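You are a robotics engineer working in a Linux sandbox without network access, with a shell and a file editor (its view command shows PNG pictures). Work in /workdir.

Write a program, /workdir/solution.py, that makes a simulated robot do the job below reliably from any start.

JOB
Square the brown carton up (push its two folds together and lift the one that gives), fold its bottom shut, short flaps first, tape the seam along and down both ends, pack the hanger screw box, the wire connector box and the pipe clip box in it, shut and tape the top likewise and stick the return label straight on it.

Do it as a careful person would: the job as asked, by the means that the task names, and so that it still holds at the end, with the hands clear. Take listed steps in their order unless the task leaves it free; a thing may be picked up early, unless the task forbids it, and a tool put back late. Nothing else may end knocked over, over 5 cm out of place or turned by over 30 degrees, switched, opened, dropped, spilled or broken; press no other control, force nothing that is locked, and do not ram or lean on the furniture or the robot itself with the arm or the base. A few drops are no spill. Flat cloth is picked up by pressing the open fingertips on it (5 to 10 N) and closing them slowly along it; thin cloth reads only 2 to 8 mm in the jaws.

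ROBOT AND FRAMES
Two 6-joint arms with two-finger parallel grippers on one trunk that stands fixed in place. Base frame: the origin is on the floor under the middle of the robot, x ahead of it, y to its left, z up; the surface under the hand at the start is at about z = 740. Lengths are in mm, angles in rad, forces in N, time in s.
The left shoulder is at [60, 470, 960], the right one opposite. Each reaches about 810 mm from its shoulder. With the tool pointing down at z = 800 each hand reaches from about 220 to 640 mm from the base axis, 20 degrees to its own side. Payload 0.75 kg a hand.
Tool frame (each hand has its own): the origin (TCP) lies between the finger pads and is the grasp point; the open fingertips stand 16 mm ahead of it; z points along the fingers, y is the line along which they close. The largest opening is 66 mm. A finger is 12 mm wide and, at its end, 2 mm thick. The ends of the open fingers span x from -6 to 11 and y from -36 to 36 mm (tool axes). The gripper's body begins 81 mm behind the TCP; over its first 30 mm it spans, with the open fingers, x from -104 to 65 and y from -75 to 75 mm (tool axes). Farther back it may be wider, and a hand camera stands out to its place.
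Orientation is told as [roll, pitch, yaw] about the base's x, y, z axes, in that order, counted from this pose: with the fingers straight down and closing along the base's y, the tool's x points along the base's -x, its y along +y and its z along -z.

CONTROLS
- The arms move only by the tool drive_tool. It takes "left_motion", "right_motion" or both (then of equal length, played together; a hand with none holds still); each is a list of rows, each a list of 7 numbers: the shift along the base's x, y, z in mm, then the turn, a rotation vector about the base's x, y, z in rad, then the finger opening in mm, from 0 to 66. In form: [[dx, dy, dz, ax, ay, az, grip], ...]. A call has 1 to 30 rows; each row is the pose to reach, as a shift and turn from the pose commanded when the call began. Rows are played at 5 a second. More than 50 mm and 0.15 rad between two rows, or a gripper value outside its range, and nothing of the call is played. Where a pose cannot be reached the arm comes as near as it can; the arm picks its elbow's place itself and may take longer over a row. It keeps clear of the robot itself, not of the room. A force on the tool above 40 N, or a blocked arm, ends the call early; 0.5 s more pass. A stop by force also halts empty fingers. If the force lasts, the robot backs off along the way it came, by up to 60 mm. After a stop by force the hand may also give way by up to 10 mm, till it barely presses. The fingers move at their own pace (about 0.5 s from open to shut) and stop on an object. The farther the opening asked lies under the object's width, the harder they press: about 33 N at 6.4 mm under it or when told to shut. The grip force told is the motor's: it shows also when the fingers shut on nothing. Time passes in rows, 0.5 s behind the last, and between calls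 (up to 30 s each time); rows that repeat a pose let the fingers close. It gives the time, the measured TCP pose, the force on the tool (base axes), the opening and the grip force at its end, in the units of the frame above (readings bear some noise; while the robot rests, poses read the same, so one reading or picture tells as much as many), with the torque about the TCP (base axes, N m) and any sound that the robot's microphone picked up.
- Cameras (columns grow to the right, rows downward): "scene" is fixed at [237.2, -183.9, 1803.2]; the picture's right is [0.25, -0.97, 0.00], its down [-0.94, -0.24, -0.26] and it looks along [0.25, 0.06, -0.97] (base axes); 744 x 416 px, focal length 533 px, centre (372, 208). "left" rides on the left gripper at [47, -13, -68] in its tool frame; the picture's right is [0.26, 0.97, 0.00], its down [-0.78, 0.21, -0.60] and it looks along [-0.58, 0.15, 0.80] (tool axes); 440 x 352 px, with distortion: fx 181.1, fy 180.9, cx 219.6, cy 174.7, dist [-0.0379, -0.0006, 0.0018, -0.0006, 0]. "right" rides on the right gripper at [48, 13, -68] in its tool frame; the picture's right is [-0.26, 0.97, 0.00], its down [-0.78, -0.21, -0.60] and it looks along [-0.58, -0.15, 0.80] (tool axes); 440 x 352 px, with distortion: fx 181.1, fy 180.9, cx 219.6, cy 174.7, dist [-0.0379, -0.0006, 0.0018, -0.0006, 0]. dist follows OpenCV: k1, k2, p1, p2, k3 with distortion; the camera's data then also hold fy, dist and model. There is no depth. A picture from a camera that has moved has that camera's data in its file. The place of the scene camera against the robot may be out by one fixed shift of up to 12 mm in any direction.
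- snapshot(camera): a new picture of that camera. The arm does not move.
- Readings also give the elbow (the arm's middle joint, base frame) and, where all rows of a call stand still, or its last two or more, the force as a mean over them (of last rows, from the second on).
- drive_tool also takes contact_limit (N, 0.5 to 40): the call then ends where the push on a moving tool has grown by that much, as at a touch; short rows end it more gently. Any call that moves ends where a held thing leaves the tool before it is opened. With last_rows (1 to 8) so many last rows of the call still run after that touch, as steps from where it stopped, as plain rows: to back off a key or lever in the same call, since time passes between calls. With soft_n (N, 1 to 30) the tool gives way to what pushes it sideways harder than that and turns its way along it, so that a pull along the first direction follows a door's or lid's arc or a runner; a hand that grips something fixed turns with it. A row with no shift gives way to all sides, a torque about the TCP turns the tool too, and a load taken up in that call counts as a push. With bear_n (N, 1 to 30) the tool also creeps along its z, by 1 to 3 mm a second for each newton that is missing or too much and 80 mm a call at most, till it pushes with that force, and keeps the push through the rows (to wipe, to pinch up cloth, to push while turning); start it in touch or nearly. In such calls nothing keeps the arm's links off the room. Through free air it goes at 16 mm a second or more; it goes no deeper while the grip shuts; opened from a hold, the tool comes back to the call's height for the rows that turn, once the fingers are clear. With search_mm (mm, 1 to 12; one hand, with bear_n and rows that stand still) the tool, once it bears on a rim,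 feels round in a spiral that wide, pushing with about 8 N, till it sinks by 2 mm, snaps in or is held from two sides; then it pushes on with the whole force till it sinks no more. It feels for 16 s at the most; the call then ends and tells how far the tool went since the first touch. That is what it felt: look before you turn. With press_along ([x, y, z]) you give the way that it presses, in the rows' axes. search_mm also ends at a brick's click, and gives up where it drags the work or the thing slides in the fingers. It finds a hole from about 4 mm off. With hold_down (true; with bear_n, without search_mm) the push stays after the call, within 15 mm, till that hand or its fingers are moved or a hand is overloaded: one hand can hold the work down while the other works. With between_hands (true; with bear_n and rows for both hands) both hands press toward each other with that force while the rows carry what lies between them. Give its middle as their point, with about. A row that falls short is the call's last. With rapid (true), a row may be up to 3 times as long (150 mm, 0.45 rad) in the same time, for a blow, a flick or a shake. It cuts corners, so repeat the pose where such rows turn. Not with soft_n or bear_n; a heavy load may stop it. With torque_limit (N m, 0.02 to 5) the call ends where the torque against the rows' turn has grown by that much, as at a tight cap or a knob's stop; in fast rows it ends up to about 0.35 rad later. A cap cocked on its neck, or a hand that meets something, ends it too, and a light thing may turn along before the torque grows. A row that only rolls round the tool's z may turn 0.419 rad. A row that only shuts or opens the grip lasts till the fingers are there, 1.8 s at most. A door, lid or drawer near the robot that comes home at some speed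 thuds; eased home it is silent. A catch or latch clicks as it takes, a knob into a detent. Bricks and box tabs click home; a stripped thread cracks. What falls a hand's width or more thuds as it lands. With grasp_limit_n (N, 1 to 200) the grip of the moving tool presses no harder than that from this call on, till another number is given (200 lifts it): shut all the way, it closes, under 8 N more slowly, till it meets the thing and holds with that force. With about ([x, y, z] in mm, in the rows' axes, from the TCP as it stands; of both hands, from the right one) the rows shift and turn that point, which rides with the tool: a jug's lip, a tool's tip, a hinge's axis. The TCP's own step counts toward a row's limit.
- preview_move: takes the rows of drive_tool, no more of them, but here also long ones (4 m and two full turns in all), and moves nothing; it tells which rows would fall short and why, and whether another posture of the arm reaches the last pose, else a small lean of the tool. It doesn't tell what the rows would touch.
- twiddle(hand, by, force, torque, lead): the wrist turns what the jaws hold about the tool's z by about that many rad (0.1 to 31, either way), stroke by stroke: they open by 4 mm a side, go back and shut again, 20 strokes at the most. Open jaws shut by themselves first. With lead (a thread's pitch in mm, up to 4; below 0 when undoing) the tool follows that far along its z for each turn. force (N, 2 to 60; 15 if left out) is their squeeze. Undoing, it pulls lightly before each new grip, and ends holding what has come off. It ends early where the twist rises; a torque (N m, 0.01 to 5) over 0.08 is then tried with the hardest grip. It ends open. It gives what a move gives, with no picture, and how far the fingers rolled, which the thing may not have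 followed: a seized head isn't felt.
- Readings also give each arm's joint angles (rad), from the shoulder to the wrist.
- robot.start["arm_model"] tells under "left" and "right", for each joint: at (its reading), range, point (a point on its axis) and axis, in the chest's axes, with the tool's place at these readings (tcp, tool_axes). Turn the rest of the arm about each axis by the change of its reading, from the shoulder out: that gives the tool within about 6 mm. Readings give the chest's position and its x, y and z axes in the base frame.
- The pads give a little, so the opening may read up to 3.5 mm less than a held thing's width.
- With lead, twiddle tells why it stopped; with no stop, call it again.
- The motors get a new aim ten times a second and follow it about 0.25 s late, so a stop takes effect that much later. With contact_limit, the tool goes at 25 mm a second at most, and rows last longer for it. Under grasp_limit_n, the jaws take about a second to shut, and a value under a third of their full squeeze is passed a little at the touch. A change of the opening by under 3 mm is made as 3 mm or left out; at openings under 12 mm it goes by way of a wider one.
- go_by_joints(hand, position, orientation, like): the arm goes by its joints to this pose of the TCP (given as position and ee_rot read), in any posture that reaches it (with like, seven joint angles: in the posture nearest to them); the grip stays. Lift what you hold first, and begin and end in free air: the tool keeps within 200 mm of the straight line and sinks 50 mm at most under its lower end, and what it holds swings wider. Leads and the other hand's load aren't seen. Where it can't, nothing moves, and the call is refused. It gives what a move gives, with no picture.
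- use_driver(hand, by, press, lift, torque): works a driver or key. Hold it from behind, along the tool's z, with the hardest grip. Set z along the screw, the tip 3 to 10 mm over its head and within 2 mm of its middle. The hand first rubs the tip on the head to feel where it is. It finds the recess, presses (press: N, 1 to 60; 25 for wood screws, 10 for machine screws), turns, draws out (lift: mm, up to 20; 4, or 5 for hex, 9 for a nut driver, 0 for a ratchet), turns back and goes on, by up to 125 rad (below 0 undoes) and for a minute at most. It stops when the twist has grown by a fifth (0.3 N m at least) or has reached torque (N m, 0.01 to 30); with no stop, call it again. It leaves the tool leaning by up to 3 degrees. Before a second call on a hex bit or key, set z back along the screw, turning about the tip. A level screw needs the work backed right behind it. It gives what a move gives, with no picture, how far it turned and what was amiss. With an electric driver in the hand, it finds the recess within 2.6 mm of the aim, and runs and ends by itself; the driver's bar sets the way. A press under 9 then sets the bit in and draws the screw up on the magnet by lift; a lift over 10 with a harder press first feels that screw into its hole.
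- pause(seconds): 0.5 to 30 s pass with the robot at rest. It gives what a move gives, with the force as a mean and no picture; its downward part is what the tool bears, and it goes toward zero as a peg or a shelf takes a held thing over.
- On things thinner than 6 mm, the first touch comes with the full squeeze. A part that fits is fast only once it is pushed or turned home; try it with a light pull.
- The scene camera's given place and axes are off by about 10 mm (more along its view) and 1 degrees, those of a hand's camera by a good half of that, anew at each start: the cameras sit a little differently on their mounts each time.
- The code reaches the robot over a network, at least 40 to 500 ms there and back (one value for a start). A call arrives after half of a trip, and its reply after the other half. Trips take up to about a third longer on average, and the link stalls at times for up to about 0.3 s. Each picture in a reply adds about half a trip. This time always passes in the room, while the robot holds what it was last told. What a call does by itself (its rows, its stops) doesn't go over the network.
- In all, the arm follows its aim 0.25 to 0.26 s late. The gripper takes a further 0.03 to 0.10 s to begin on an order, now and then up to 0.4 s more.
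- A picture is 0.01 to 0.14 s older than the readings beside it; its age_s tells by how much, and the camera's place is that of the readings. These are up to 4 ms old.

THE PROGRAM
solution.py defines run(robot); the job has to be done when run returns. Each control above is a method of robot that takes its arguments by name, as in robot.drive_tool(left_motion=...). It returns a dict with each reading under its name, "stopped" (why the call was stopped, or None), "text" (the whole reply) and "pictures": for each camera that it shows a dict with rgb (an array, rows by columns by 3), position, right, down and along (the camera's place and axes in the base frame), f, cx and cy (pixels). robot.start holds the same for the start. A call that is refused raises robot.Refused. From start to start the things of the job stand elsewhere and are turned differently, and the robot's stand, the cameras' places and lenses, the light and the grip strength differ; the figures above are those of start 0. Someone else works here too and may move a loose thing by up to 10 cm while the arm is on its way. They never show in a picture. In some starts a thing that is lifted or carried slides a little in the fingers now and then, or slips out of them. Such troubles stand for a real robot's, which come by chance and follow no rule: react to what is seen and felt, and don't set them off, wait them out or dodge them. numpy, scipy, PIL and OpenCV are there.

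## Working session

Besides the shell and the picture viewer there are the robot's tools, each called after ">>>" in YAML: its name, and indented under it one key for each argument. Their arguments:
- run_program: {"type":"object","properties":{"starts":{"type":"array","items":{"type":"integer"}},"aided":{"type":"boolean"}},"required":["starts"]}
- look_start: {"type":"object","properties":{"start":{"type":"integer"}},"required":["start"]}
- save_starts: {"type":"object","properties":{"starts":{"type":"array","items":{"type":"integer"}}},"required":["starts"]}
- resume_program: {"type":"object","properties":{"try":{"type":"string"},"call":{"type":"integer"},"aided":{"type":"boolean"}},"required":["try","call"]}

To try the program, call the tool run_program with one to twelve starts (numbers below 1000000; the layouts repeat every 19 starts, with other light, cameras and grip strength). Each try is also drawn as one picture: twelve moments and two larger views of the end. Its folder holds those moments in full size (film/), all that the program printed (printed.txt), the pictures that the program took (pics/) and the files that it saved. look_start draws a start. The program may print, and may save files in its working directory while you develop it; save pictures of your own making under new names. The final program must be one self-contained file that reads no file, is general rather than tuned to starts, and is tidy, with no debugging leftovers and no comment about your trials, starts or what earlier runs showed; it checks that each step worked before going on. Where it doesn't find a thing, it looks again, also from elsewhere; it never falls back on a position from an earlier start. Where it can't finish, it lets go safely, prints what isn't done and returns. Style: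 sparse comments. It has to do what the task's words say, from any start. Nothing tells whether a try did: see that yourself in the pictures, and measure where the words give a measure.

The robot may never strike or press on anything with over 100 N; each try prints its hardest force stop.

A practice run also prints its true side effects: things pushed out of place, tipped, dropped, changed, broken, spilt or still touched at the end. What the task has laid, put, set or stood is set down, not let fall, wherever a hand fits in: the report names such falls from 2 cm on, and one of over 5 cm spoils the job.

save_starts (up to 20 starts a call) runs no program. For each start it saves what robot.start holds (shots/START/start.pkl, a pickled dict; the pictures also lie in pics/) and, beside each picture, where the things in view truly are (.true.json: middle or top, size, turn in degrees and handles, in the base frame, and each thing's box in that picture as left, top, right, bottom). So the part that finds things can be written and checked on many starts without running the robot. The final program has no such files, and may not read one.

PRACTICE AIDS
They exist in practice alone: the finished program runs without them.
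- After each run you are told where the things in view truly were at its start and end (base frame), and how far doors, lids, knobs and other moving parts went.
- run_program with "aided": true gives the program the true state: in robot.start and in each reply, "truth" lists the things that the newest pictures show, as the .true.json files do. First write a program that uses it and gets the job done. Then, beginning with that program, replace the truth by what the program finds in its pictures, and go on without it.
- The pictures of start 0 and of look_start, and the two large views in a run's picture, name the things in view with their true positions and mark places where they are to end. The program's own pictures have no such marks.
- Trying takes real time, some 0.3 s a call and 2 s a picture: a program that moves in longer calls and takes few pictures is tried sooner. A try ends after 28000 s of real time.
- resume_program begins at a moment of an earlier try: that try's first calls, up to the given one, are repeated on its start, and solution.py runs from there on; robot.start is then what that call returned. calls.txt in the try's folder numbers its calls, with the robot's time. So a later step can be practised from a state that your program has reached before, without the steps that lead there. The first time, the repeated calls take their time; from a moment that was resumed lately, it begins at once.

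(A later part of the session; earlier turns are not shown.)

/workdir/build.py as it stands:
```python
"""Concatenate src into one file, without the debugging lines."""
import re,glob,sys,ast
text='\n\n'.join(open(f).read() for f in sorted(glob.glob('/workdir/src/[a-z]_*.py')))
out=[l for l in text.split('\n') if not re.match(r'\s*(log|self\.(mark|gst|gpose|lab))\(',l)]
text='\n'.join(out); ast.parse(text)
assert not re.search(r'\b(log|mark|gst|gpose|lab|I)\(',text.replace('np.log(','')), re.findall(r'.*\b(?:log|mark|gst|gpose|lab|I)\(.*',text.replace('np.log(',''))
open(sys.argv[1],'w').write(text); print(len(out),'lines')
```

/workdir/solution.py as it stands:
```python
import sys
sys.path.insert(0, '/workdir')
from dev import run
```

```bash
cd /workdir && cat src/c_eyes.py; sed -n '/def taped/,/^def /p' src/c_core.py
```

```text
# ---------------------------------------------------------------- looking

# Fingertip places of both hands, then azimuth, tilt and roll, for the pictures that calibrate the cameras.
LOOKS = (((340, 60, 1030), (340, -640, 1025), 0, 12, 0), ((450, 250, 870), (450, -400, 870), 20, 10, 0),
         ((400, 110, 900), (400, -200, 900), 90, 0, 0), ((400, 90, 880), (400, -190, 880), 90, 45, 0),
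         ((330, 0, 1000), (330, -200, 1000), 90, 60, 180))


class Eyes(Arms):
    """Finds the things and keeps track of them."""

    def __init__(self, robot):
        super().__init__(robot)
        self.camera = self.edges = None
        self.boxes, self.flaps, self.wall_angle = {}, dict.fromkeys(FLAPS, 0), 2

    def view(self, camera):
        view = View.of(self.call('snapshot', camera=camera)['pictures'][camera])
        if self.camera is None:
            return view
        if camera == 'scene':
            return view.moved(self.camera[:3], self.camera[3:])
        return view.carried(self.reading(camera), self.pose(camera), self.errors[camera][6:])

    def calibrate(self):
        self.jaws.update(left=66, right=66)
        self.home()
        scene, shots = self.view('scene'), {h: [(self.view(h), self.reading(h))] for h in HANDS}
        for *tips, az, tilt, roll in LOOKS:
            self.travel({h: tip_at(vec(*tip), aim(-SIDE[h] * az, tilt, SIDE[h] * roll)) for h, tip in zip(HANDS, tips)})
            for h in HANDS:
                shots[h].append((self.view(h), self.reading(h)))
        self.home()
        x, y, az, _ = find_flat(scene, scene.blank())[1]
        points, flat = ground(), Thing(Thing((x, y, TABLE), az).at(-83), az, (408, 274, 9))
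        points[..., 2] += 9 * (flat.distance(points) == 0)
        self.camera, self.errors = calibrate(scene, shots, points)
        self.cmd = {h: self.as_true(h, self.cmd[h]) for h in HANDS}

    def survey(self):
        if self.camera is None:
            self.calibrate()
        scene = self.view('scene')
        self.edges = self.edges or find_edges(scene, self.look_down(vec(400, 220, TABLE)))
        fit, (x, y, az, _) = find_flat(scene, scene.blank())
        if fit < LEAST_FIT:
            raise Failed('the carton is not to be seen')
        self.carton, self.empty = Thing((x, y, TABLE + CARD), az), scene.blank()
        self.remember(scene, lying_faces(scene, x, y, az, 2), True)
        self.see_label()
        self.see_boxes(*BOXES)
        self.see_gun()
        self.home()

    def remember(self, scene, faces, first=False):
        """Keep a picture of the table without the carton; later, only lit wood is added to it."""
        old, new = self.empty.tones(1.), scene.tones(1.)
        better = bare_wood(new) & (~bare_wood(old) | (new[0] > old[0] + .06))
        take = (cv2.dilate(scene.paint(faces), disc(5)) == 0) & (better | first)
        self.empty.rgb[take] = scene.rgb[take]

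    def on_table(self, p):
        return (p[..., 0] > self.edges[0] - 15) & (p[..., 0] < FAR_LIMIT) & (p[..., 1] < self.edges[1] + 20)

    def look_down(self, spot):
        """A picture of a spot on the table from the nearer hand, which then leaves again."""
        hand, tilt = HANDS[int(spot[1] < -60)], np.interp(spot[0], (380, 620), (0, 25))
        self.jaws[hand] = 66
        self.travel({hand: (level(spot - (20 + 5 * tilt) * X, 1040), aim(0, tilt))})
        view = self.view(hand)
        self.home(hand)
        return view

    def see_label(self):
        for spot in None, (570, 40), (570, -100):
            self.label = find_label(self.look_down(vec(*spot, TABLE)) if spot else self.view('scene'), self.on_table)
            if self.label:
                self.feeder = Thing(level(self.label.at(14), TABLE), self.label.az, FEEDER)
                return self.label
        raise Failed('the label is not to be seen')

    def box_in(self, view, name, centre, span, others):
        return find_box(view, name, centre, span,
                        lambda p: self.on_table(p) & np.all([t.distance(p) > 12 for t in (self.feeder, *others)], 0))

    def see_boxes(self, *names):
        """Look over the whole table; where glare washes a colour out, a hand looks again from close by."""
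        found, view, tried = dict.fromkeys(names, (0, None)), self.view('scene'), []
        sweep = [vec(x, y, TABLE) for x in (320, 500) for y in (-130, 90, 310)]
        while view:
            for name in sorted(names, key=TINTS.get):
                others = [box for other, (share, box) in found.items() if other != name and share > SURE_BOX]
                others += [box for other, box in self.boxes.items() if other not in names]
                if found[name][0] <= SURE_BOX:
                    found[name] = max(found[name], self.box_in(view, name, vec(450, 80, TABLE), 860, others), key=lambda fit: fit[0])
            unsure = [box.c for share, box in found.values() if share <= SURE_BOX and box]
            spots = [p for p in unsure + sweep if all(norm(p - q) > 70 for q in tried)]
            tried += spots[:1]
            view = spots and min(share for share, _ in found.values()) <= SURE_BOX and self.look_down(spots[0])
        for name, (share, box) in found.items():
            if share < LEAST_BOX:
                raise Failed(f'the {name} is not to be seen')
            self.boxes[name] = box

    def see_box(self, hand, name):
        others = [box for other, box in self.boxes.items() if other != name]
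        share, box = self.box_in(self.view(hand), name, self.boxes[name].c, 400, others)
        there = share > (LEAST_BOX if norm(box.c - self.boxes[name].c) < 20 else SURE_BOX)
        if there:
            self.boxes[name] = box
        else:
            self.shift(hand, 100 * Z)
            self.home(hand)
            self.see_boxes(*self.boxes)
        return there

    def see_gun(self):
        self.jaws['right'] = 66
        for y in -640, -500, -780:
            self.travel({'right': (vec(340, y, 1040), aim(0, 12))})
            gun = find_gun(self.view('right'))
            if gun:
                self.gun = gun
                return gun
        raise Failed('the tape gun is not to be seen')

    def see_held_gun(self, hand, *cameras):
        held = fit_hanging([self.view(camera) for camera in cameras], hand, self.pose(hand), self.held)
        if held is not None:
            self.held = held
        origin, axes = hanging_gun(hand, (0 * Z, np.eye(3)), *self.held)
        self.nose = origin + axes @ ROLLER_AT

    def see_handle(self):
        return handle_distance(self.view('right'), self.pose('right'))

    def see_lying(self, wide=True):
        scene, k = self.view('scene'), self.carton
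        fit, x = fit_lying(scene, self.empty, vec(*k.c[:2], k.az, self.wall_angle), wide)
        if fit < LEAST_FIT * (1 if wide else .3):
            raise Failed('the carton is not where it lay')
        self.carton, self.wall_angle = Thing((x[0], x[1], TABLE + CARD), x[2]), max(x[3], 0)
        if wide:
            self.remember(scene, lying_faces(scene, *x))
        return self.carton

    def see_standing(self, *free, hidden=False):
        scene, k = self.view('scene'), self.carton
        fit, x = fit_standing(scene, self.empty, k.c[2], vec(*k.c[:2], k.az, 0, *self.flaps.values()), free)
        log('fit', round(fit)) if fit < 1.5 * LEAST_FIT else 0
        if fit < LEAST_FIT * (.3 if hidden else 1):
            raise Failed('the carton is not where it stood')
        self.carton = Thing((x[0], x[1], k.c[2]), x[2])
        self.flaps.update({flap: angle for flap, angle in zip(FLAPS, x[4:]) if flap in free})
        self.remember(scene, standing_faces(scene, k.c[2], *x))
        return self.carton

    def glance(self, hidden=True):
        """Look at the standing carton; where the arms hide it, it is taken to stand as it did."""
        try:
            return self.see_standing(hidden=hidden)
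        except Failed:
            return self.carton

    def bare_halves(self):
        """The hands whose half of the seam, or whose end, lacks tape."""
        k, scene = self.see_standing(), self.view('scene')
        self.jaws.update(left=66, right=66)
        self.travel({h: (k.at(SIDE[h] * 215, 0, 105), aim(k.az + 90 + 90 * SIDE[h], 38)) for h in HANDS})
        bare = [h for h in HANDS if not taped([scene, self.view(h)], k, SIDE[h])]
        self.home()
        return bare
def taped(views, k, side):
    """Whether tape runs from the seam's middle down one end: there the card's colour changes in one picture at least."""
    top = [(e, TOP_FACE) for e in range(0, 116, 10)]
    track = top + [(LENGTH / 2 + CARD, TOP_FACE - down) for down in range(13, 38, 8)]
    points = np.array([[k.at(side * e, f, z) for f in (-42, -38, -34, -15, -11, -7, 7, 11, 15, 34, 38, 42)] for e, z in track])
    change = np.zeros(len(track))
    for view in views:
        tones = view.sample(view.tones(1.2).transpose(1, 2, 0).copy(), points)
        left, on, right = np.median(tones[:, :3], 1), np.median(tones[:, 3:9], 1), np.median(tones[:, 9:], 1)
        shows = (tones[..., 0].min(1) > 3) & ((np.arange(len(track)) < len(top)) | (view.eye[2] < k.c[2] + 300))
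        seen = np.min([np.linalg.norm((on - beside) * (.5, 1, 1), axis=1) for beside in (left, right)], 0)
        log('   tape', side, np.rint(100 * seen * shows).astype(int))
        change = np.maximum(change, shows * seen)
    bare = change < np.where(np.arange(len(track)) < len(top), .09, .06)
    return not np.any(bare[1:] & bare[:-1])


def find_edges(scene, close):
```

```bash
cd /workdir && cat ed.py | head -20 && python3 - <<'E'
import re
p='/workdir/src/c_core.py'
s=open(p).read()
old="    return not np.any(bare[1:] & bare[:-1])\n"
new="    return not np.any(bare[1:] & bare[:-1]) and not bare[len(top)]\n"
assert s.count(old)==1
open(p,'w').write(s.replace(old,new))
E
python3 build.py /workdir/final_a.py && python3 -m pyflakes final_a.py 2>&1 | head; grep -n "#" final_a.py | head -60
```

```text
def sub(p,*pairs):
    p='/workdir/src/'+p if '/' not in p else p
    s=open(p).read()
    for a,b in zip(pairs[::2],pairs[1::2]):
        assert s.count(a)==1,(p,a,s.count(a)); s=s.replace(a,b)
    open(p,'w').write(s)
def between(p,a,b,new):
    p='/workdir/src/'+p
    s=open(p).read(); assert s.count(a)==1,(a,s.count(a)); i=s.index(a); j=s.index(b,i+1); open(p,'w').write(s[:i]+new+s[j:])
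2244 lines
python3.13: No module named pyflakes
24:# ---------------------------------------------------------------- geometry
137:# ---------------------------------------------------------------- moving
304:# ---------------------------------------------------------------- the things
313:# Balls (x, y, z, radius) that wrap the open hand, in its tool frame.
366:# What each stage needs round the carton: rectangles (e0, e1, f0, f1) that must be free above a height,
367:# places (e, f, z) that each wrist must reach, the ends of its middle line, and their good and least distance
368:# from the table's edge.
458:# ---------------------------------------------------------------- pictures
717:# The gun's frame lies in the middle of its handle: along it, toward the roll's side, along the roll's axle.
734:# ---------------------------------------------------------------- calibration
819:# ---------------------------------------------------------------- finding things
857:    # A long flap that is half open looks much like a shut one, so it has to show clearly.
999:# ---------------------------------------------------------------- looking
1001:# Fingertip places of both hands, then azimuth, tilt and roll, for the pictures that calibrate the cameras.
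1172:# ---------------------------------------------------------------- the job
1245:    # ---- boxes
1416:    # ---- squaring
1549:    # ---- carrying
1565:        # Squeezing, the arms give way forward; and the carton comes down well clear of what stands behind its place.
1605:        # Until it is taped the carton shears between two points, so open fingers lie along its walls; they also steer it best.
1625:            # A stretched arm trails as it rises, which would shear the open carton.
1642:        # The lag of each arm is let out first, or the hand that leaves last would push the carton on.
1683:    # ---- flaps
1828:    # ---- packing
1894:    # ---- taping
1989:                    # The strip broke off where the roller bore too lightly.
2000:            # Off the edge the gun sags and swings in the fingers, and against the wall it swerves away from the robot.
2125:    # ---- the label
2152:        # The hand's body has to clear the carton's end, and the arm has to reach.
2209:            # The fingers cannot draw the heavy carton toward the robot, so only a miss to the side is made good.
```

```bash
cd /workdir && cp final_a.py solution.py
```

```text
(no output)
```

>>> run_program:
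  starts: [1000,1001,1002,1003,1004,1005,1006,1007,1008,1009,1010,1011]
  aided: false

```text
start 1000: the program ran to its end; ended at 1590 s after 783 calls; force stops 0; side effects: none; picture: runs/140_start1000/film.png
truly, at the start (base frame, mm): hanger screw box middle [371.0, 75.0, 760.0], turned 83.0 degrees; brown carton inside top [493.0, -273.0, 828.0], turned -102.0 degrees; wire connector box middle [473.0, 34.0, 760.0], turned -37.0 degrees; pipe clip box middle [483.0, -72.0, 758.0], turned 103.0 degrees; return label middle [570.0, -20.0, 815.0], turned -90.0 degrees; brown carton back bottom flap middle [409.0, -428.0, 752.0], turned to 0.0 degrees (shut 90.0, open 0.0); brown carton front bottom flap middle [445.0, -263.0, 742.0], turned to 0.0 degrees (shut 90.0, open 0.0); label feeder middle [596.0, -20.0, 777.0], turned -90.0 degrees; brown carton back wall middle [500.0, -449.0, 752.0], turned to 178.0 degrees (shut 90.0, open 0.0); brown carton left bottom flap middle [457.0, -229.0, 749.0], turned to 0.0 degrees (shut 90.0, open 0.0); brown carton left wall middle [545.0, -249.0, 749.0], turned to 2.0 degrees (shut 90.0, open 0.0); brown carton back top flap middle [592.0, -469.0, 752.0], turned to 0.0 degrees (shut 90.0, open 0.0); brown carton front top flap middle [629.0, -303.0, 742.0], turned to 0.0 degrees (shut 90.0, open 0.0); brown carton left top flap middle [632.0, -268.0, 749.0], turned to 0.0 degrees (shut 90.0, open 0.0)
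truly, at the end (base frame, mm): brown carton middle [501.0, 212.0, 792.0], turned -84.0 degrees; brown carton inside top [415.0, 203.0, 748.0], turned -84.0 degrees; return label middle [371.0, 198.0, 845.0], turned 6.0 degrees; brown carton left top flap middle [406.0, 282.0, 834.0], turned to 97.4 degrees (shut 90.0, open 0.0); brown carton left wall middle [402.0, 325.0, 792.0], turned to 90.6 degrees (shut 90.0, open 0.0); brown carton back top flap middle [371.0, 200.0, 843.0], turned to 90.2 degrees (shut 90.0, open 0.0); brown carton front top flap middle [458.0, 207.0, 843.0], turned to 90.1 degrees (shut 90.0, open 0.0); brown carton back wall middle [328.0, 195.0, 792.0], turned to 89.4 degrees (shut 90.0, open 0.0); red tape gun middle [493.0, -696.0, 769.0], turned 11.0 degrees; brown carton right top flap middle [423.0, 125.0, 839.0], turned to 89.9 degrees (shut 90.0, open 0.0)
truly, parts that move: brown carton back bottom flap turns from 90 (shut) to 0 (open) degrees: 0 at the start, 0 to 90.8 on the way, 90 at the end; brown carton front bottom flap turns from 90 (shut) to 0 (open) degrees: 0 at the start, 0 to 90.7 on the way, 90 at the end; brown carton back wall turns from 90 (shut) to 0 (open) degrees: 178 at the start, 45 to 178 on the way, 89.4 at the end; brown carton left bottom flap turns from 90 (shut) to 0 (open) degrees: 0 at the start, -0.1 to 163 on the way, 89.7 at the end; brown carton left wall turns from 90 (shut) to 0 (open) degrees: 2 at the start, 2 to 135 on the way, 90.6 at the end; brown carton back top flap turns from 90 (shut) to 0 (open) degrees: 0 at the start, -1.8 to 90.7 on the way, 90.2 at the end; brown carton front top flap turns from 90 (shut) to 0 (open) degrees: 0 at the start, -36.4 to 90.3 on the way, 90.1 at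 the end; brown carton left top flap turns from 90 (shut) to 0 (open) degrees: 0 at the start, -0.1 to 163.2 on the way, 97.4 at the end
The carton is packed, taped and labelled.

start 1001: the program ran to its end; ended at 1288 s after 751 calls; force stops 0; side effects: none; picture: runs/140_start1001/film.png
truly, at the start (base frame, mm): brown carton middle [450.0, -238.0, 742.0], turned -85.0 degrees; hanger screw box middle [342.0, 116.0, 760.0], turned 77.0 degrees; brown carton inside top [406.0, -242.0, 828.0], turned -85.0 degrees; wire connector box middle [474.0, 124.0, 760.0], turned 95.0 degrees; pipe clip box middle [354.0, -37.0, 758.0], turned 9.0 degrees; return label middle [605.0, 19.0, 815.0], turned -66.0 degrees; brown carton back bottom flap middle [372.0, -415.0, 752.0], turned to 0.0 degrees (shut 90.0, open 0.0); brown carton front bottom flap middle [357.0, -246.0, 742.0], turned to 0.0 degrees (shut 90.0, open 0.0); brown carton left bottom flap middle [357.0, -211.0, 749.0], turned to 0.0 degrees (shut 90.0, open 0.0); brown carton back wall middle [465.0, -407.0, 752.0], turned to 178.0 degrees (shut 90.0, open 0.0); brown carton left wall middle [447.0, -203.0, 749.0], turned to 2.0 degrees (shut 90.0, open 0.0); brown carton back top flap middle [559.0, -399.0, 752.0], turned to 0.0 degrees (shut 90.0, open 0.0); brown carton front top flap middle [543.0, -229.0, 742.0], turned to 0.0 degrees (shut 90.0, open 0.0); brown carton left top flap middle [536.0, -195.0, 749.0], turned to 0.0 degrees (shut 90.0, open 0.0)
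truly, at the end (base frame, mm): brown carton middle [487.0, 202.0, 792.0], turned -84.0 degrees; brown carton inside top [400.0, 194.0, 748.0], turned -84.0 degrees; return label middle [360.0, 176.0, 845.0], turned 5.0 degrees; brown carton left top flap middle [394.0, 271.0, 833.0], turned to 97.9 degrees (shut 90.0, open 0.0); brown carton left wall middle [389.0, 313.0, 792.0], turned to 88.7 degrees (shut 90.0, open 0.0); brown carton back top flap middle [357.0, 186.0, 843.0], turned to 90.3 degrees (shut 90.0, open 0.0); brown carton front top flap middle [444.0, 198.0, 843.0], turned to 90.1 degrees (shut 90.0, open 0.0); brown carton back wall middle [314.0, 182.0, 792.0], turned to 91.3 degrees (shut 90.0, open 0.0); red tape gun middle [533.0, -688.0, 769.0], turned 3.0 degrees
truly, parts that move: brown carton back bottom flap turns from 90 (shut) to 0 (open) degrees: 0 at the start, 0 to 90.4 on the way, 90 at the end; brown carton front bottom flap turns from 90 (shut) to 0 (open) degrees: 0 at the start, 0 to 90.4 on the way, 90 at the end; brown carton left bottom flap turns from 90 (shut) to 0 (open) degrees: 0 at the start, -0.2 to 163.3 on the way, 89.8 at the end; brown carton back wall turns from 90 (shut) to 0 (open) degrees: 178 at the start, 45 to 178 on the way, 91.3 at the end; brown carton left wall turns from 90 (shut) to 0 (open) degrees: 2 at the start, 2 to 135 on the way, 88.7 at the end; brown carton back top flap turns from 90 (shut) to 0 (open) degrees: 0 at the start, -0.2 to 90.6 on the way, 90.3 at the end; brown carton front top flap turns from 90 (shut) to 0 (open) degrees: 0 at the start, -41.2 to 90.3 on the way, 90.1 at the end; brown carton left top flap turns from 90 (shut) to 0 (open) degrees: 0 at the start, -1.4 to 162.9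 on the way, 97.9 at the end
The carton is packed, taped and labelled.

start 1002: the program ran to its end; ended at 1939 s after 963 calls; force stops 3, the hardest at 40 N; side effects: none; picture: runs/140_start1002/film.png
truly, at the start (base frame, mm): brown carton middle [449.0, -262.0, 742.0], turned -104.0 degrees; hanger screw box middle [351.0, 96.0, 760.0], turned -93.0 degrees; brown carton inside top [406.0, -251.0, 828.0], turned -104.0 degrees; wire connector box middle [475.0, 209.0, 760.0], turned 83.0 degrees; pipe clip box middle [372.0, -27.0, 758.0], turned -175.0 degrees; return label middle [509.0, -2.0, 815.0], turned -59.0 degrees; brown carton left bottom flap middle [370.0, -205.0, 749.0], turned to 0.0 degrees (shut 90.0, open 0.0); brown carton front bottom flap middle [358.0, -238.0, 742.0], turned to 0.0 degrees (shut 90.0, open 0.0); brown carton left wall middle [457.0, -228.0, 749.0], turned to 2.0 degrees (shut 90.0, open 0.0); brown carton back bottom flap middle [315.0, -403.0, 752.0], turned to 0.0 degrees (shut 90.0, open 0.0); brown carton back wall middle [406.0, -426.0, 752.0], turned to 178.0 degrees (shut 90.0, open 0.0); brown carton left top flap middle [545.0, -250.0, 749.0], turned to 0.0 degrees (shut 90.0, open 0.0); brown carton front top flap middle [540.0, -285.0, 742.0], turned to 0.0 degrees (shut 90.0, open 0.0); label feeder middle [531.0, 11.0, 777.0], turned -59.0 degrees; brown carton back top flap middle [497.0, -450.0, 752.0], turned to 0.0 degrees (shut 90.0, open 0.0)
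truly, at the end (base frame, mm): brown carton middle [392.0, 64.0, 792.0], turned -71.0 degrees; return label middle [509.0, -2.0, 815.0], turned -59.0 degrees; red tape gun middle [488.0, -646.0, 769.0], turned -1.0 degrees; brown carton left wall middle [271.0, 149.0, 792.0], turned to 88.7 degrees (shut 90.0, open 0.0); brown carton left top flap middle [285.0, 109.0, 833.0], turned to 98.0 degrees (shut 90.0, open 0.0)
truly, parts that move: brown carton left bottom flap turns from 90 (shut) to 0 (open) degrees: 0 at the start, -0.1 to 161.2 on the way, 89.7 at the end; brown carton front bottom flap turns from 90 (shut) to 0 (open) degrees: 0 at the start, -0.7 to 90.5 on the way, 90 at the end; brown carton left wall turns from 90 (shut) to 0 (open) degrees: 2 at the start, 2 to 135 on the way, 88.7 at the end; brown carton back bottom flap turns from 90 (shut) to 0 (open) degrees: 0 at the start, -1.1 to 90.5 on the way, 90 at the end; brown carton back wall turns from 90 (shut) to 0 (open) degrees: 178 at the start, 45 to 178 on the way, 91.3 at the end; brown carton left top flap turns from 90 (shut) to 0 (open) degrees: 0 at the start, -2.9 to 162.1 on the way, 98 at the end; brown carton front top flap turns from 90 (shut) to 0 (open) degrees: 0 at the start, -49.1 to 90.3 on the way, 90.2 at the end; brown carton back top flap turns from 90 (shut) to 0 (open) degrees: 0 at the start, -3 to 90.6 on the way, 90.2 at the end
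Trouble: the far flap sprang back.
Trouble: the label is not in the fingers.
Trouble: an arm was stopped on its way.
Trouble: an arm was stopped on its way.
Trouble: an arm was stopped on its way.
Trouble: an arm was stopped on its way.
Trouble: an arm was stopped on its way.
Trouble: an arm was stopped on its way.
Trouble: an arm was stopped on its way.
Not done: stick the label on.

start 1003: the program ran to its end; ended at 1261 s after 746 calls; force stops 0; side effects: none; picture: runs/140_start1003/film.png
truly, at the start (base frame, mm): brown carton middle [418.0, -254.0, 742.0], turned -66.0 degrees; hanger screw box middle [344.0, 67.0, 760.0], turned -82.0 degrees; brown carton inside top [377.0, -272.0, 828.0], turned -66.0 degrees; wire connector box middle [493.0, 138.0, 760.0], turned 22.0 degrees; pipe clip box middle [452.0, -35.0, 758.0], turned -3.0 degrees; return label middle [641.0, -62.0, 815.0], turned -112.0 degrees; brown carton back bottom flap middle [402.0, -447.0, 752.0], turned to 0.0 degrees (shut 90.0, open 0.0); brown carton back wall middle [488.0, -409.0, 752.0], turned to 178.0 degrees (shut 90.0, open 0.0); brown carton front bottom flap middle [333.0, -292.0, 742.0], turned to 0.0 degrees (shut 90.0, open 0.0); brown carton left bottom flap middle [322.0, -259.0, 749.0], turned to 0.0 degrees (shut 90.0, open 0.0); brown carton left wall middle [404.0, -222.0, 749.0], turned to 2.0 degrees (shut 90.0, open 0.0); brown carton back top flap middle [573.0, -370.0, 752.0], turned to 0.0 degrees (shut 90.0, open 0.0); brown carton front top flap middle [504.0, -215.0, 742.0], turned to 0.0 degrees (shut 90.0, open 0.0); brown carton left top flap middle [486.0, -185.0, 749.0], turned to 0.0 degrees (shut 90.0, open 0.0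); red tape gun middle [545.0, -638.0, 769.0], turned 27.0 degrees; label feeder middle [665.0, -71.0, 777.0], turned -112.0 degrees
truly, at the end (base frame, mm): brown carton middle [503.0, -207.0, 792.0], turned -95.0 degrees; return label middle [373.0, -185.0, 845.0], turned 174.0 degrees; brown carton right top flap middle [411.0, -277.0, 839.0], turned to 90.0 degrees (shut 90.0, open 0.0); brown carton right wall middle [407.0, -320.0, 792.0], turned to 90.9 degrees (shut 90.0, open 0.0); red tape gun middle [551.0, -632.0, 769.0], turned 29.0 degrees
truly, parts that move: brown carton back bottom flap turns from 90 (shut) to 0 (open) degrees: 0 at the start, -0.4 to 90.7 on the way, 90 at the end; brown carton back wall turns from 90 (shut) to 0 (open) degrees: 178 at the start, 45 to 178 on the way, 89.1 at the end; brown carton front bottom flap turns from 90 (shut) to 0 (open) degrees: 0 at the start, -0.3 to 90.6 on the way, 90 at the end; brown carton left bottom flap turns from 90 (shut) to 0 (open) degrees: 0 at the start, -0.1 to 162.6 on the way, 89.7 at the end; brown carton left wall turns from 90 (shut) to 0 (open) degrees: 2 at the start, 2 to 135 on the way, 90.9 at the end; brown carton back top flap turns from 90 (shut) to 0 (open) degrees: 0 at the start, -1 to 90.6 on the way, 90.2 at the end; brown carton front top flap turns from 90 (shut) to 0 (open) degrees: 0 at the start, -40 to 90.3 on the way, 90.1 at the end; brown carton left top flap turns from 90 (shut) to 0 (open) degrees: 0 at the start, -0.1 to 163 on the way, 96.2 at the end
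The carton is packed, taped and labelled.

start 1004: the program ran to its end; ended at 695 s after 297 calls; force stops 0; side effects: none; picture: runs/140_start1004/film.png
truly, at the start (base frame, mm): brown carton middle [420.0, -265.0, 742.0], turned -90.0 degrees; hanger screw box middle [275.0, -30.0, 760.0], turned 95.0 degrees; brown carton inside top [375.0, -265.0, 828.0], turned -90.0 degrees; wire connector box middle [435.0, 76.0, 760.0], turned -72.0 degrees; pipe clip box middle [405.0, -83.0, 758.0], turned -132.0 degrees; return label middle [520.0, -20.0, 815.0], turned -90.0 degrees; brown carton back wall middle [420.0, -435.0, 752.0], turned to 178.0 degrees (shut 90.0, open 0.0); brown carton back bottom flap middle [326.0, -435.0, 752.0], turned to 0.0 degrees (shut 90.0, open 0.0); label feeder middle [546.0, -20.0, 777.0], turned -90.0 degrees; brown carton back top flap middle [514.0, -435.0, 752.0], turned to 0.0 degrees (shut 90.0, open 0.0); brown carton front bottom flap middle [326.0, -265.0, 742.0], turned to 0.0 degrees (shut 90.0, open 0.0); brown carton left wall middle [420.0, -230.0, 749.0], turned to 2.0 degrees (shut 90.0, open 0.0); brown carton left bottom flap middle [330.0, -230.0, 749.0], turned to 0.0 degrees (shut 90.0, open 0.0); brown carton front top flap middle [514.0, -265.0, 742.0], turned to 0.0 degrees (shut 90.0, open 0.0); brown carton left top flap middle [510.0, -230.0, 749.0], turned to 0.0 degrees (shut 90.0, open 0.0); red tape gun middle [444.0, -696.0, 769.0], turned 10.0 degrees
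truly, at the end (base frame, mm): hanger screw box middle [585.0, 308.0, 760.0], turned 179.0 degrees; brown carton inside top [375.0, -265.0, 828.0], turned -90.0 degrees; wire connector box middle [470.0, 308.0, 760.0], turned -1.0 degrees; pipe clip box middle [439.0, -22.0, 758.0], turned -131.0 degrees; return label middle [520.0, -20.0, 815.0], turned -90.0 degrees; brown carton back bottom flap middle [326.0, -435.0, 752.0], turned to 0.0 degrees (shut 90.0, open 0.0); brown carton back wall middle [420.0, -435.0, 752.0], turned to 178.0 degrees (shut 90.0, open 0.0); red tape gun middle [442.0, -787.0, 769.0], turned 13.0 degrees; brown carton back top flap middle [514.0, -435.0, 752.0], turned to 0.0 degrees (shut 90.0, open 0.0)
truly, parts that move: brown carton back wall turns from 90 (shut) to 0 (open) degrees: 178 at the start, 178 to 178 on the way, 178 at the end; brown carton back bottom flap turns from 90 (shut) to 0 (open) degrees: 0 at the start, 0 to 0 on the way, 0 at the end; brown carton back top flap turns from 90 (shut) to 0 (open) degrees: 0 at the start, 0 to 0 on the way, 0 at the end; brown carton front bottom flap turns from 90 (shut) to 0 (open) degrees: 0 at the start, 0 to 0 on the way, 0 at the end; brown carton left wall turns from 90 (shut) to 0 (open) degrees: 2 at the start, 2 to 2 on the way, 2 at the end; brown carton left bottom flap turns from 90 (shut) to 0 (open) degrees: 0 at the start, 0 to 0 on the way, 0 at the end; brown carton front top flap turns from 90 (shut) to 0 (open) degrees: 0 at the start, 0 to 0 on the way, 0 at the end; brown carton left top flap turns from 90 (shut) to 0 (open) degrees: 0 at the start, 0 to 0 on the way, 0 at the end
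Trouble: the pipe clip box could not be picked up.
Trouble: the pipe clip box is hemmed in.
Trouble: the pipe clip box is hemmed in.
Trouble: the pipe clip box is hemmed in.
Trouble: the pipe clip box is hemmed in.
Trouble: the pipe clip box is hemmed in.
Trouble: the pipe clip box is hemmed in.
Trouble: the pipe clip box is hemmed in.
Not done: clear the table; square the carton up; shut and tape its bottom; turn it over; open its top; pack the wire connector box; pack the pipe clip box; pack the hanger screw box; shut and tape its top; stick the label on.

start 1005: the program ran to its end; ended at 1407 s after 821 calls; force stops 0; side effects: none; picture: runs/140_start1005/film.png
truly, at the start (base frame, mm): hanger screw box middle [329.0, -19.0, 760.0], turned 95.0 degrees; brown carton inside top [466.0, -273.0, 828.0], turned -81.0 degrees; wire connector box middle [490.0, 113.0, 760.0], turned 65.0 degrees; pipe clip box middle [444.0, -80.0, 758.0], turned -81.0 degrees; return label middle [570.0, -20.0, 815.0], turned -90.0 degrees; brown carton left bottom flap middle [416.0, -245.0, 749.0], turned to 0.0 degrees (shut 90.0, open 0.0); brown carton front bottom flap middle [418.0, -280.0, 742.0], turned to 0.0 degrees (shut 90.0, open 0.0); brown carton left wall middle [505.0, -231.0, 749.0], turned to 2.0 degrees (shut 90.0, open 0.0); brown carton back bottom flap middle [443.0, -448.0, 752.0], turned to 0.0 degrees (shut 90.0, open 0.0); brown carton left top flap middle [594.0, -218.0, 749.0], turned to 0.0 degrees (shut 90.0, open 0.0); brown carton front top flap middle [603.0, -252.0, 742.0], turned to 0.0 degrees (shut 90.0, open 0.0); brown carton back wall middle [536.0, -434.0, 752.0], turned to 178.0 degrees (shut 90.0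, open 0.0); label feeder middle [596.0, -20.0, 777.0], turned -90.0 degrees
truly, at the end (base frame, mm): brown carton middle [491.0, 212.0, 792.0], turned -86.0 degrees; return label middle [263.0, -604.0, 1030.0], turned -33.0 degrees; brown carton back top flap middle [362.0, 198.0, 843.0], turned to 90.2 degrees (shut 90.0, open 0.0); brown carton front top flap middle [448.0, 209.0, 843.0], turned to 90.2 degrees (shut 90.0, open 0.0); brown carton back wall middle [319.0, 195.0, 792.0], turned to 91.9 degrees (shut 90.0, open 0.0); red tape gun middle [492.0, -693.0, 769.0], turned 14.0 degrees; brown carton right top flap middle [409.0, 125.0, 839.0], turned to 90.0 degrees (shut 90.0, open 0.0)
truly, parts that move: brown carton left bottom flap turns from 90 (shut) to 0 (open) degrees: 0 at the start, -0.1 to 162.5 on the way, 89.7 at the end; brown carton front bottom flap turns from 90 (shut) to 0 (open) degrees: 0 at the start, -0.9 to 90.4 on the way, 90 at the end; brown carton left wall turns from 90 (shut) to 0 (open) degrees: 2 at the start, 2 to 135 on the way, 88.1 at the end; brown carton back bottom flap turns from 90 (shut) to 0 (open) degrees: 0 at the start, 0 to 90.4 on the way, 90 at the end; brown carton left top flap turns from 90 (shut) to 0 (open) degrees: 0 at the start, -0.1 to 162.4 on the way, 95.9 at the end; brown carton front top flap turns from 90 (shut) to 0 (open) degrees: 0 at the start, -44.8 to 90.3 on the way, 90.2 at the end; brown carton back wall turns from 90 (shut) to 0 (open) degrees: 178 at the start, 45 to 178 on the way, 91.9 at the end; brown carton back top flap turns from 90 (shut) to 0 (open) degrees: 0 at the start, -2.5 to 90.5 on the way, 90.2 at the end
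Trouble: the label is not in the fingers.
Trouble: the label is not to be seen.
Trouble: the label is not to be seen.
Trouble: the label is not to be seen.
Trouble: the label is not to be seen.
Trouble: the label is not to be seen.
Trouble: the label is not to be seen.
Trouble: the label is not to be seen.
Not done: stick the label on.

start 1006: the program ran to its end; ended at 1481 s after 834 calls; force stops 0; side effects: none; picture: runs/140_start1006/film.png
truly, at the start (base frame, mm): hanger screw box middle [390.0, 158.0, 760.0], turned 5.0 degrees; brown carton inside top [475.0, -165.0, 828.0], turned -90.0 degrees; wire connector box middle [500.0, 140.0, 760.0], turned -94.0 degrees; pipe clip box middle [460.0, 22.0, 758.0], turned -2.0 degrees; return label middle [620.0, 80.0, 815.0], turned -90.0 degrees; brown carton front bottom flap middle [426.0, -165.0, 742.0], turned to 0.0 degrees (shut 90.0, open 0.0); brown carton left bottom flap middle [430.0, -130.0, 749.0], turned to 0.0 degrees (shut 90.0, open 0.0); brown carton back bottom flap middle [426.0, -335.0, 752.0], turned to 0.0 degrees (shut 90.0, open 0.0); brown carton left wall middle [520.0, -130.0, 749.0], turned to 2.0 degrees (shut 90.0, open 0.0); brown carton back wall middle [520.0, -335.0, 752.0], turned to 178.0 degrees (shut 90.0, open 0.0); brown carton left top flap middle [610.0, -130.0, 749.0], turned to 0.0 degrees (shut 90.0, open 0.0); brown carton front top flap middle [614.0, -165.0, 742.0], turned to 0.0 degrees (shut 90.0, open 0.0); brown carton back top flap middle [614.0, -335.0, 752.0], turned to 0.0 degrees (shut 90.0, open 0.0)
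truly, at the end (base frame, mm): brown carton middle [523.0, -149.0, 792.0], turned -95.0 degrees; return label middle [391.0, -140.0, 845.0], turned 175.0 degrees; red tape gun middle [548.0, -594.0, 769.0], turned 11.0 degrees
truly, parts that move: brown carton front bottom flap turns from 90 (shut) to 0 (open) degrees: 0 at the start, -0.9 to 90.4 on the way, 90 at the end; brown carton left bottom flap turns from 90 (shut) to 0 (open) degrees: 0 at the start, -0.1 to 163 on the way, 89.7 at the end; brown carton back bottom flap turns from 90 (shut) to 0 (open) degrees: 0 at the start, -1 to 90.4 on the way, 90 at the end; brown carton left wall turns from 90 (shut) to 0 (open) degrees: 2 at the start, 2 to 135 on the way, 88 at the end; brown carton back wall turns from 90 (shut) to 0 (open) degrees: 178 at the start, 45 to 178 on the way, 92 at the end; brown carton left top flap turns from 90 (shut) to 0 (open) degrees: 0 at the start, -0.2 to 162.6 on the way, 96.1 at the end; brown carton front top flap turns from 90 (shut) to 0 (open) degrees: 0 at the start, -36.4 to 90.3 on the way, 90.1 at the end; brown carton back top flap turns from 90 (shut) to 0 (open) degrees: 0 at the start, -1.4 to 90.5 on the way, 90.2 at the end
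Trouble: the hanger screw box slipped from the fingers.
The carton is packed, taped and labelled.

start 1007: the program ran to its end; ended at 1364 s after 752 calls; force stops 0; side effects: none; picture: runs/140_start1007/film.png
truly, at the start (base frame, mm): hanger screw box middle [381.0, 138.0, 760.0], turned -74.0 degrees; brown carton inside top [468.0, -283.0, 828.0], turned -90.0 degrees; wire connector box middle [427.0, -35.0, 760.0], turned -73.0 degrees; pipe clip box middle [330.0, -58.0, 758.0], turned -64.0 degrees; return label middle [630.0, -71.0, 815.0], turned -107.0 degrees; brown carton front bottom flap middle [419.0, -283.0, 742.0], turned to 0.0 degrees (shut 90.0, open 0.0); brown carton left bottom flap middle [423.0, -248.0, 749.0], turned to 0.0 degrees (shut 90.0, open 0.0); brown carton back bottom flap middle [419.0, -453.0, 752.0], turned to 0.0 degrees (shut 90.0, open 0.0); brown carton left wall middle [513.0, -248.0, 749.0], turned to 2.0 degrees (shut 90.0, open 0.0); brown carton back wall middle [513.0, -453.0, 752.0], turned to 178.0 degrees (shut 90.0, open 0.0); brown carton left top flap middle [603.0, -248.0, 749.0], turned to 0.0 degrees (shut 90.0, open 0.0); brown carton front top flap middle [607.0, -283.0, 742.0], turned to 0.0 degrees (shut 90.0, open 0.0); brown carton back top flap middle [606.0, -453.0, 752.0], turned to 0.0 degrees (shut 90.0, open 0.0)
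truly, at the end (base frame, mm): brown carton middle [492.0, 181.0, 792.0], turned -84.0 degrees; brown carton inside top [406.0, 172.0, 748.0], turned -84.0 degrees; return label middle [365.0, 153.0, 845.0], turned 7.0 degrees; brown carton left top flap middle [396.0, 253.0, 833.0], turned to 98.0 degrees (shut 90.0, open 0.0); brown carton left wall middle [392.0, 295.0, 792.0], turned to 91.5 degrees (shut 90.0, open 0.0); brown carton back top flap middle [362.0, 172.0, 843.0], turned to 90.2 degrees (shut 90.0, open 0.0); brown carton front top flap middle [450.0, 177.0, 843.0], turned to 90.1 degrees (shut 90.0, open 0.0); brown carton back wall middle [319.0, 167.0, 792.0], turned to 88.5 degrees (shut 90.0, open 0.0)
truly, parts that move: brown carton front bottom flap turns from 90 (shut) to 0 (open) degrees: 0 at the start, 0 to 90.4 on the way, 90 at the end; brown carton left bottom flap turns from 90 (shut) to 0 (open) degrees: 0 at the start, 0 to 162.8 on the way, 89.7 at the end; brown carton back bottom flap turns from 90 (shut) to 0 (open) degrees: 0 at the start, 0 to 90.5 on the way, 90 at the end; brown carton left wall turns from 90 (shut) to 0 (open) degrees: 2 at the start, 2 to 135 on the way, 91.5 at the end; brown carton back wall turns from 90 (shut) to 0 (open) degrees: 178 at the start, 45 to 178 on the way, 88.5 at the end; brown carton left top flap turns from 90 (shut) to 0 (open) degrees: 0 at the start, -0.1 to 162.7 on the way, 98 at the end; brown carton front top flap turns from 90 (shut) to 0 (open) degrees: 0 at the start, -40.2 to 90.3 on the way, 90.1 at the end; brown carton back top flap turns from 90 (shut) to 0 (open) degrees: 0 at the start, -1.6 to 90.6 on the way, 90.2 at the end
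The carton is packed, taped and labelled.

start 1008: the program ran to its end; ended at 1297 s after 763 calls; force stops 0; side effects: none; picture: runs/140_start1008/film.png
truly, at the start (base frame, mm): hanger screw box middle [340.0, 88.0, 760.0], turned 122.0 degrees; brown carton inside top [413.0, -145.0, 828.0], turned -105.0 degrees; wire connector box middle [513.0, 234.0, 760.0], turned -6.0 degrees; pipe clip box middle [499.0, 110.0, 758.0], turned -128.0 degrees; return label middle [615.0, 89.0, 815.0], turned -76.0 degrees; brown carton left bottom flap middle [378.0, -99.0, 749.0], turned to 0.0 degrees (shut 90.0, open 0.0); brown carton front bottom flap middle [365.0, -132.0, 742.0], turned to 0.0 degrees (shut 90.0, open 0.0); brown carton left wall middle [465.0, -122.0, 749.0], turned to 2.0 degrees (shut 90.0, open 0.0); brown carton back bottom flap middle [322.0, -296.0, 752.0], turned to 0.0 degrees (shut 90.0, open 0.0); brown carton back wall middle [413.0, -320.0, 752.0], turned to 178.0 degrees (shut 90.0, open 0.0); brown carton left top flap middle [552.0, -145.0, 749.0], turned to 0.0 degrees (shut 90.0, open 0.0); brown carton front top flap middle [547.0, -180.0, 742.0], turned to 0.0 degrees (shut 90.0, open 0.0); brown carton back top flap middle [504.0, -344.0, 752.0], turned to 0.0 degrees (shut 90.0, open 0.0); label feeder middle [640.0, 95.0, 777.0], turned -76.0 degrees
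truly, at the end (base frame, mm): brown carton middle [509.0, -212.0, 792.0], turned -98.0 degrees; return label middle [383.0, -191.0, 845.0], turned 173.0 degrees; brown carton right top flap middle [410.0, -280.0, 839.0], turned to 90.0 degrees (shut 90.0, open 0.0); brown carton right wall middle [405.0, -323.0, 792.0], turned to 88.1 degrees (shut 90.0, open 0.0); red tape gun middle [543.0, -572.0, 769.0], turned -2.0 degrees
truly, parts that move: brown carton left bottom flap turns from 90 (shut) to 0 (open) degrees: 0 at the start, -0.1 to 162.8 on the way, 89.8 at the end; brown carton front bottom flap turns from 90 (shut) to 0 (open) degrees: 0 at the start, 0 to 90.4 on the way, 90 at the end; brown carton left wall turns from 90 (shut) to 0 (open) degrees: 2 at the start, 2 to 135 on the way, 88.1 at the end; brown carton back bottom flap turns from 90 (shut) to 0 (open) degrees: 0 at the start, 0 to 90.4 on the way, 90 at the end; brown carton back wall turns from 90 (shut) to 0 (open) degrees: 178 at the start, 45 to 178 on the way, 91.9 at the end; brown carton left top flap turns from 90 (shut) to 0 (open) degrees: 0 at the start, -0.1 to 162.1 on the way, 96 at the end; brown carton front top flap turns from 90 (shut) to 0 (open) degrees: 0 at the start, -40.7 to 90.3 on the way, 90.1 at the end; brown carton back top flap turns from 90 (shut) to 0 (open) degrees: 0 at the start, -2.2 to 90.5 on the way, 90.2 at the end
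The carton is packed, taped and labelled.

start 1009: the program ran to its end; ended at 1489 s after 877 calls; force stops 1, the hardest at 40 N; side effects: none; picture: runs/140_start1009/film.png
truly, at the start (base frame, mm): brown carton middle [447.0, -212.0, 742.0], turned -95.0 degrees; hanger screw box middle [294.0, -19.0, 760.0], turned 108.0 degrees; brown carton inside top [402.0, -208.0, 828.0], turned -95.0 degrees; wire connector box middle [452.0, 189.0, 760.0], turned 29.0 degrees; pipe clip box middle [400.0, 37.0, 758.0], turned -53.0 degrees; return label middle [582.0, 50.0, 815.0], turned -126.0 degrees; brown carton left bottom flap middle [360.0, -169.0, 749.0], turned to 0.0 degrees (shut 90.0, open 0.0); brown carton left wall middle [450.0, -177.0, 749.0], turned to 2.0 degrees (shut 90.0, open 0.0); brown carton front bottom flap middle [353.0, -204.0, 742.0], turned to 0.0 degrees (shut 90.0, open 0.0); brown carton left top flap middle [539.0, -184.0, 749.0], turned to 0.0 degrees (shut 90.0, open 0.0); brown carton front top flap middle [540.0, -220.0, 742.0], turned to 0.0 degrees (shut 90.0, open 0.0); brown carton back bottom flap middle [339.0, -373.0, 752.0], turned to 0.0 degrees (shut 90.0, open 0.0); brown carton back wall middle [432.0, -381.0, 752.0], turned to 178.0 degrees (shut 90.0, open 0.0); brown carton back top flap middle [526.0, -389.0, 752.0], turned to 0.0 degrees (shut 90.0, open 0.0); label feeder middle [603.0, 35.0, 777.0], turned -126.0 degrees; leaflet middle [809.0, -131.0, 873.0], turned -92.0 degrees
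truly, at the end (base frame, mm): brown carton middle [454.0, -59.0, 792.0], turned -79.0 degrees; return label middle [324.0, -68.0, 845.0], turned -171.0 degrees; red tape gun middle [521.0, -617.0, 769.0], turned 20.0 degrees
truly, parts that move: brown carton left bottom flap turns from 90 (shut) to 0 (open) degrees: 0 at the start, -0.1 to 162.5 on the way, 89.8 at the end; brown carton left wall turns from 90 (shut) to 0 (open) degrees: 2 at the start, 2 to 132.8 on the way, 91.1 at the end; brown carton front bottom flap turns from 90 (shut) to 0 (open) degrees: 0 at the start, -0.5 to 90.5 on the way, 90 at the end; brown carton left top flap turns from 90 (shut) to 0 (open) degrees: 0 at the start, -0.1 to 162.7 on the way, 96 at the end; brown carton front top flap turns from 90 (shut) to 0 (open) degrees: 0 at the start, -44.6 to 90.3 on the way, 90.2 at the end; brown carton back bottom flap turns from 90 (shut) to 0 (open) degrees: 0 at the start, -0.5 to 90.8 on the way, 90 at the end; brown carton back wall turns from 90 (shut) to 0 (open) degrees: 178 at the start, 47.2 to 178 on the way, 88.9 at the end; brown carton back top flap turns from 90 (shut) to 0 (open) degrees: 0 at the start, -1.7 to 90.5 on the way, 90.3 at the end
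The carton is packed, taped and labelled.

start 1010: the program ran to its end; ended at 2192 s after 1083 calls; force stops 1, the hardest at 40 N; side effects: none; picture: runs/140_start1010/film.png
truly, at the start (base frame, mm): hanger screw box middle [370.0, 111.0, 760.0], turned -33.0 degrees; brown carton inside top [516.0, -328.0, 828.0], turned -84.0 degrees; wire connector box middle [438.0, -18.0, 760.0], turned 97.0 degrees; pipe clip box middle [411.0, -131.0, 758.0], turned -9.0 degrees; return label middle [615.0, -61.0, 815.0], turned -94.0 degrees; brown carton front bottom flap middle [467.0, -333.0, 742.0], turned to 0.0 degrees (shut 90.0, open 0.0); brown carton left bottom flap middle [467.0, -297.0, 749.0], turned to 0.0 degrees (shut 90.0, open 0.0); brown carton back bottom flap middle [484.0, -502.0, 752.0], turned to 0.0 degrees (shut 90.0, open 0.0); brown carton left wall middle [557.0, -288.0, 749.0], turned to 2.0 degrees (shut 90.0, open 0.0); brown carton back wall middle [577.0, -492.0, 752.0], turned to 178.0 degrees (shut 90.0, open 0.0); brown carton left top flap middle [646.0, -279.0, 749.0], turned to 0.0 degrees (shut 90.0, open 0.0); brown carton front top flap middle [654.0, -314.0, 742.0], turned to 0.0 degrees (shut 90.0, open 0.0); label feeder middle [641.0, -63.0, 777.0], turned -94.0 degrees; brown carton back top flap middle [671.0, -483.0, 752.0], turned to 0.0 degrees (shut 90.0, open 0.0)
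truly, at the end (base frame, mm): brown carton middle [501.0, 162.0, 792.0], turned -87.0 degrees; brown carton inside top [415.0, 157.0, 748.0], turned -87.0 degrees; return label middle [372.0, 138.0, 845.0], turned 6.0 degrees; brown carton left top flap middle [412.0, 233.0, 839.0], turned to 89.9 degrees (shut 90.0, open 0.0); brown carton left wall middle [408.0, 275.0, 792.0], turned to 87.7 degrees (shut 90.0, open 0.0); brown carton back top flap middle [371.0, 148.0, 843.0], turned to 90.2 degrees (shut 90.0, open 0.0); brown carton front top flap middle [458.0, 160.0, 843.0], turned to 90.1 degrees (shut 90.0, open 0.0); brown carton back wall middle [328.0, 146.0, 792.0], turned to 92.3 degrees (shut 90.0, open 0.0)
truly, parts that move: brown carton front bottom flap turns from 90 (shut) to 0 (open) degrees: 0 at the start, -1.2 to 90.4 on the way, 90 at the end; brown carton left bottom flap turns from 90 (shut) to 0 (open) degrees: 0 at the start, -0.2 to 163 on the way, 89.7 at the end; brown carton back bottom flap turns from 90 (shut) to 0 (open) degrees: 0 at the start, -1.5 to 90.5 on the way, 90 at the end; brown carton left wall turns from 90 (shut) to 0 (open) degrees: 2 at the start, 2 to 135 on the way, 87.7 at the end; brown carton back wall turns from 90 (shut) to 0 (open) degrees: 178 at the start, 45 to 178 on the way, 92.3 at the end; brown carton left top flap turns from 90 (shut) to 0 (open) degrees: 0 at the start, -1 to 130 on the way, 89.9 at the end; brown carton front top flap turns from 90 (shut) to 0 (open) degrees: 0 at the start, -37.3 to 90.3 on the way, 90.1 at the end; brown carton back top flap turns from 90 (shut) to 0 (open) degrees: 0 at the start, -2.4 to 90.3 on the way, 90.2 at the end
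Trouble: a short flap stands up.
Trouble: some of the seam is bare.
Trouble: some of the seam is bare.
Trouble: some of the seam is bare.
Trouble: some of the seam is bare.
The carton is packed, taped and labelled.

start 1011: the program ran to its end; ended at 1777 s after 1003 calls; force stops 1, the hardest at 40 N; side effects: none; picture: runs/140_start1011/film.png
truly, at the start (base frame, mm): hanger screw box middle [348.0, 64.0, 760.0], turned 90.0 degrees; brown carton inside top [408.0, -372.0, 828.0], turned -93.0 degrees; wire connector box middle [610.0, -177.0, 760.0], turned 15.0 degrees; pipe clip box middle [464.0, -53.0, 758.0], turned -113.0 degrees; return label middle [587.0, -34.0, 815.0], turned -81.0 degrees; brown carton front bottom flap middle [358.0, -369.0, 742.0], turned to 0.0 degrees (shut 90.0, open 0.0); brown carton left bottom flap middle [364.0, -335.0, 749.0], turned to 0.0 degrees (shut 90.0, open 0.0); brown carton back bottom flap middle [348.0, -539.0, 752.0], turned to 0.0 degrees (shut 90.0, open 0.0); brown carton left wall middle [454.0, -340.0, 749.0], turned to 2.0 degrees (shut 90.0, open 0.0); brown carton back wall middle [442.0, -545.0, 752.0], turned to 178.0 degrees (shut 90.0, open 0.0); brown carton left top flap middle [544.0, -345.0, 749.0], turned to 0.0 degrees (shut 90.0, open 0.0); brown carton front top flap middle [546.0, -381.0, 742.0], turned to 0.0 degrees (shut 90.0, open 0.0); brown carton back top flap middle [536.0, -550.0, 752.0], turned to 0.0 degrees (shut 90.0, open 0.0)
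truly, at the end (base frame, mm): brown carton middle [503.0, 177.0, 792.0], turned -86.0 degrees; brown carton inside top [417.0, 171.0, 748.0], turned -86.0 degrees; return label middle [376.0, 165.0, 845.0], turned 5.0 degrees; brown carton left top flap middle [412.0, 248.0, 834.0], turned to 96.3 degrees (shut 90.0, open 0.0); brown carton left wall middle [408.0, 291.0, 792.0], turned to 89.0 degrees (shut 90.0, open 0.0); brown carton back top flap middle [373.0, 165.0, 843.0], turned to 90.2 degrees (shut 90.0, open 0.0); brown carton front top flap middle [460.0, 174.0, 843.0], turned to 90.1 degrees (shut 90.0, open 0.0); brown carton back wall middle [330.0, 162.0, 792.0], turned to 91.0 degrees (shut 90.0, open 0.0)
truly, parts that move: brown carton front bottom flap turns from 90 (shut) to 0 (open) degrees: 0 at the start, 0 to 90.5 on the way, 90 at the end; brown carton left bottom flap turns from 90 (shut) to 0 (open) degrees: 0 at the start, -1.5 to 163.2 on the way, 89.8 at the end; brown carton back bottom flap turns from 90 (shut) to 0 (open) degrees: 0 at the start, 0 to 90.5 on the way, 90 at the end; brown carton left wall turns from 90 (shut) to 0 (open) degrees: 2 at the start, 2 to 135 on the way, 89 at the end; brown carton back wall turns from 90 (shut) to 0 (open) degrees: 178 at the start, 45 to 178 on the way, 91 at the end; brown carton left top flap turns from 90 (shut) to 0 (open) degrees: 0 at the start, -0.1 to 162.9 on the way, 96.3 at the end; brown carton front top flap turns from 90 (shut) to 0 (open) degrees: 0 at the start, -39 to 90.3 on the way, 90.1 at the end; brown carton back top flap turns from 90 (shut) to 0 (open) degrees: 0 at the start, -1.3 to 90.6 on the way, 90.2 at the end
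Trouble: the carton would not square up.
The carton is packed, taped and labelled.
```

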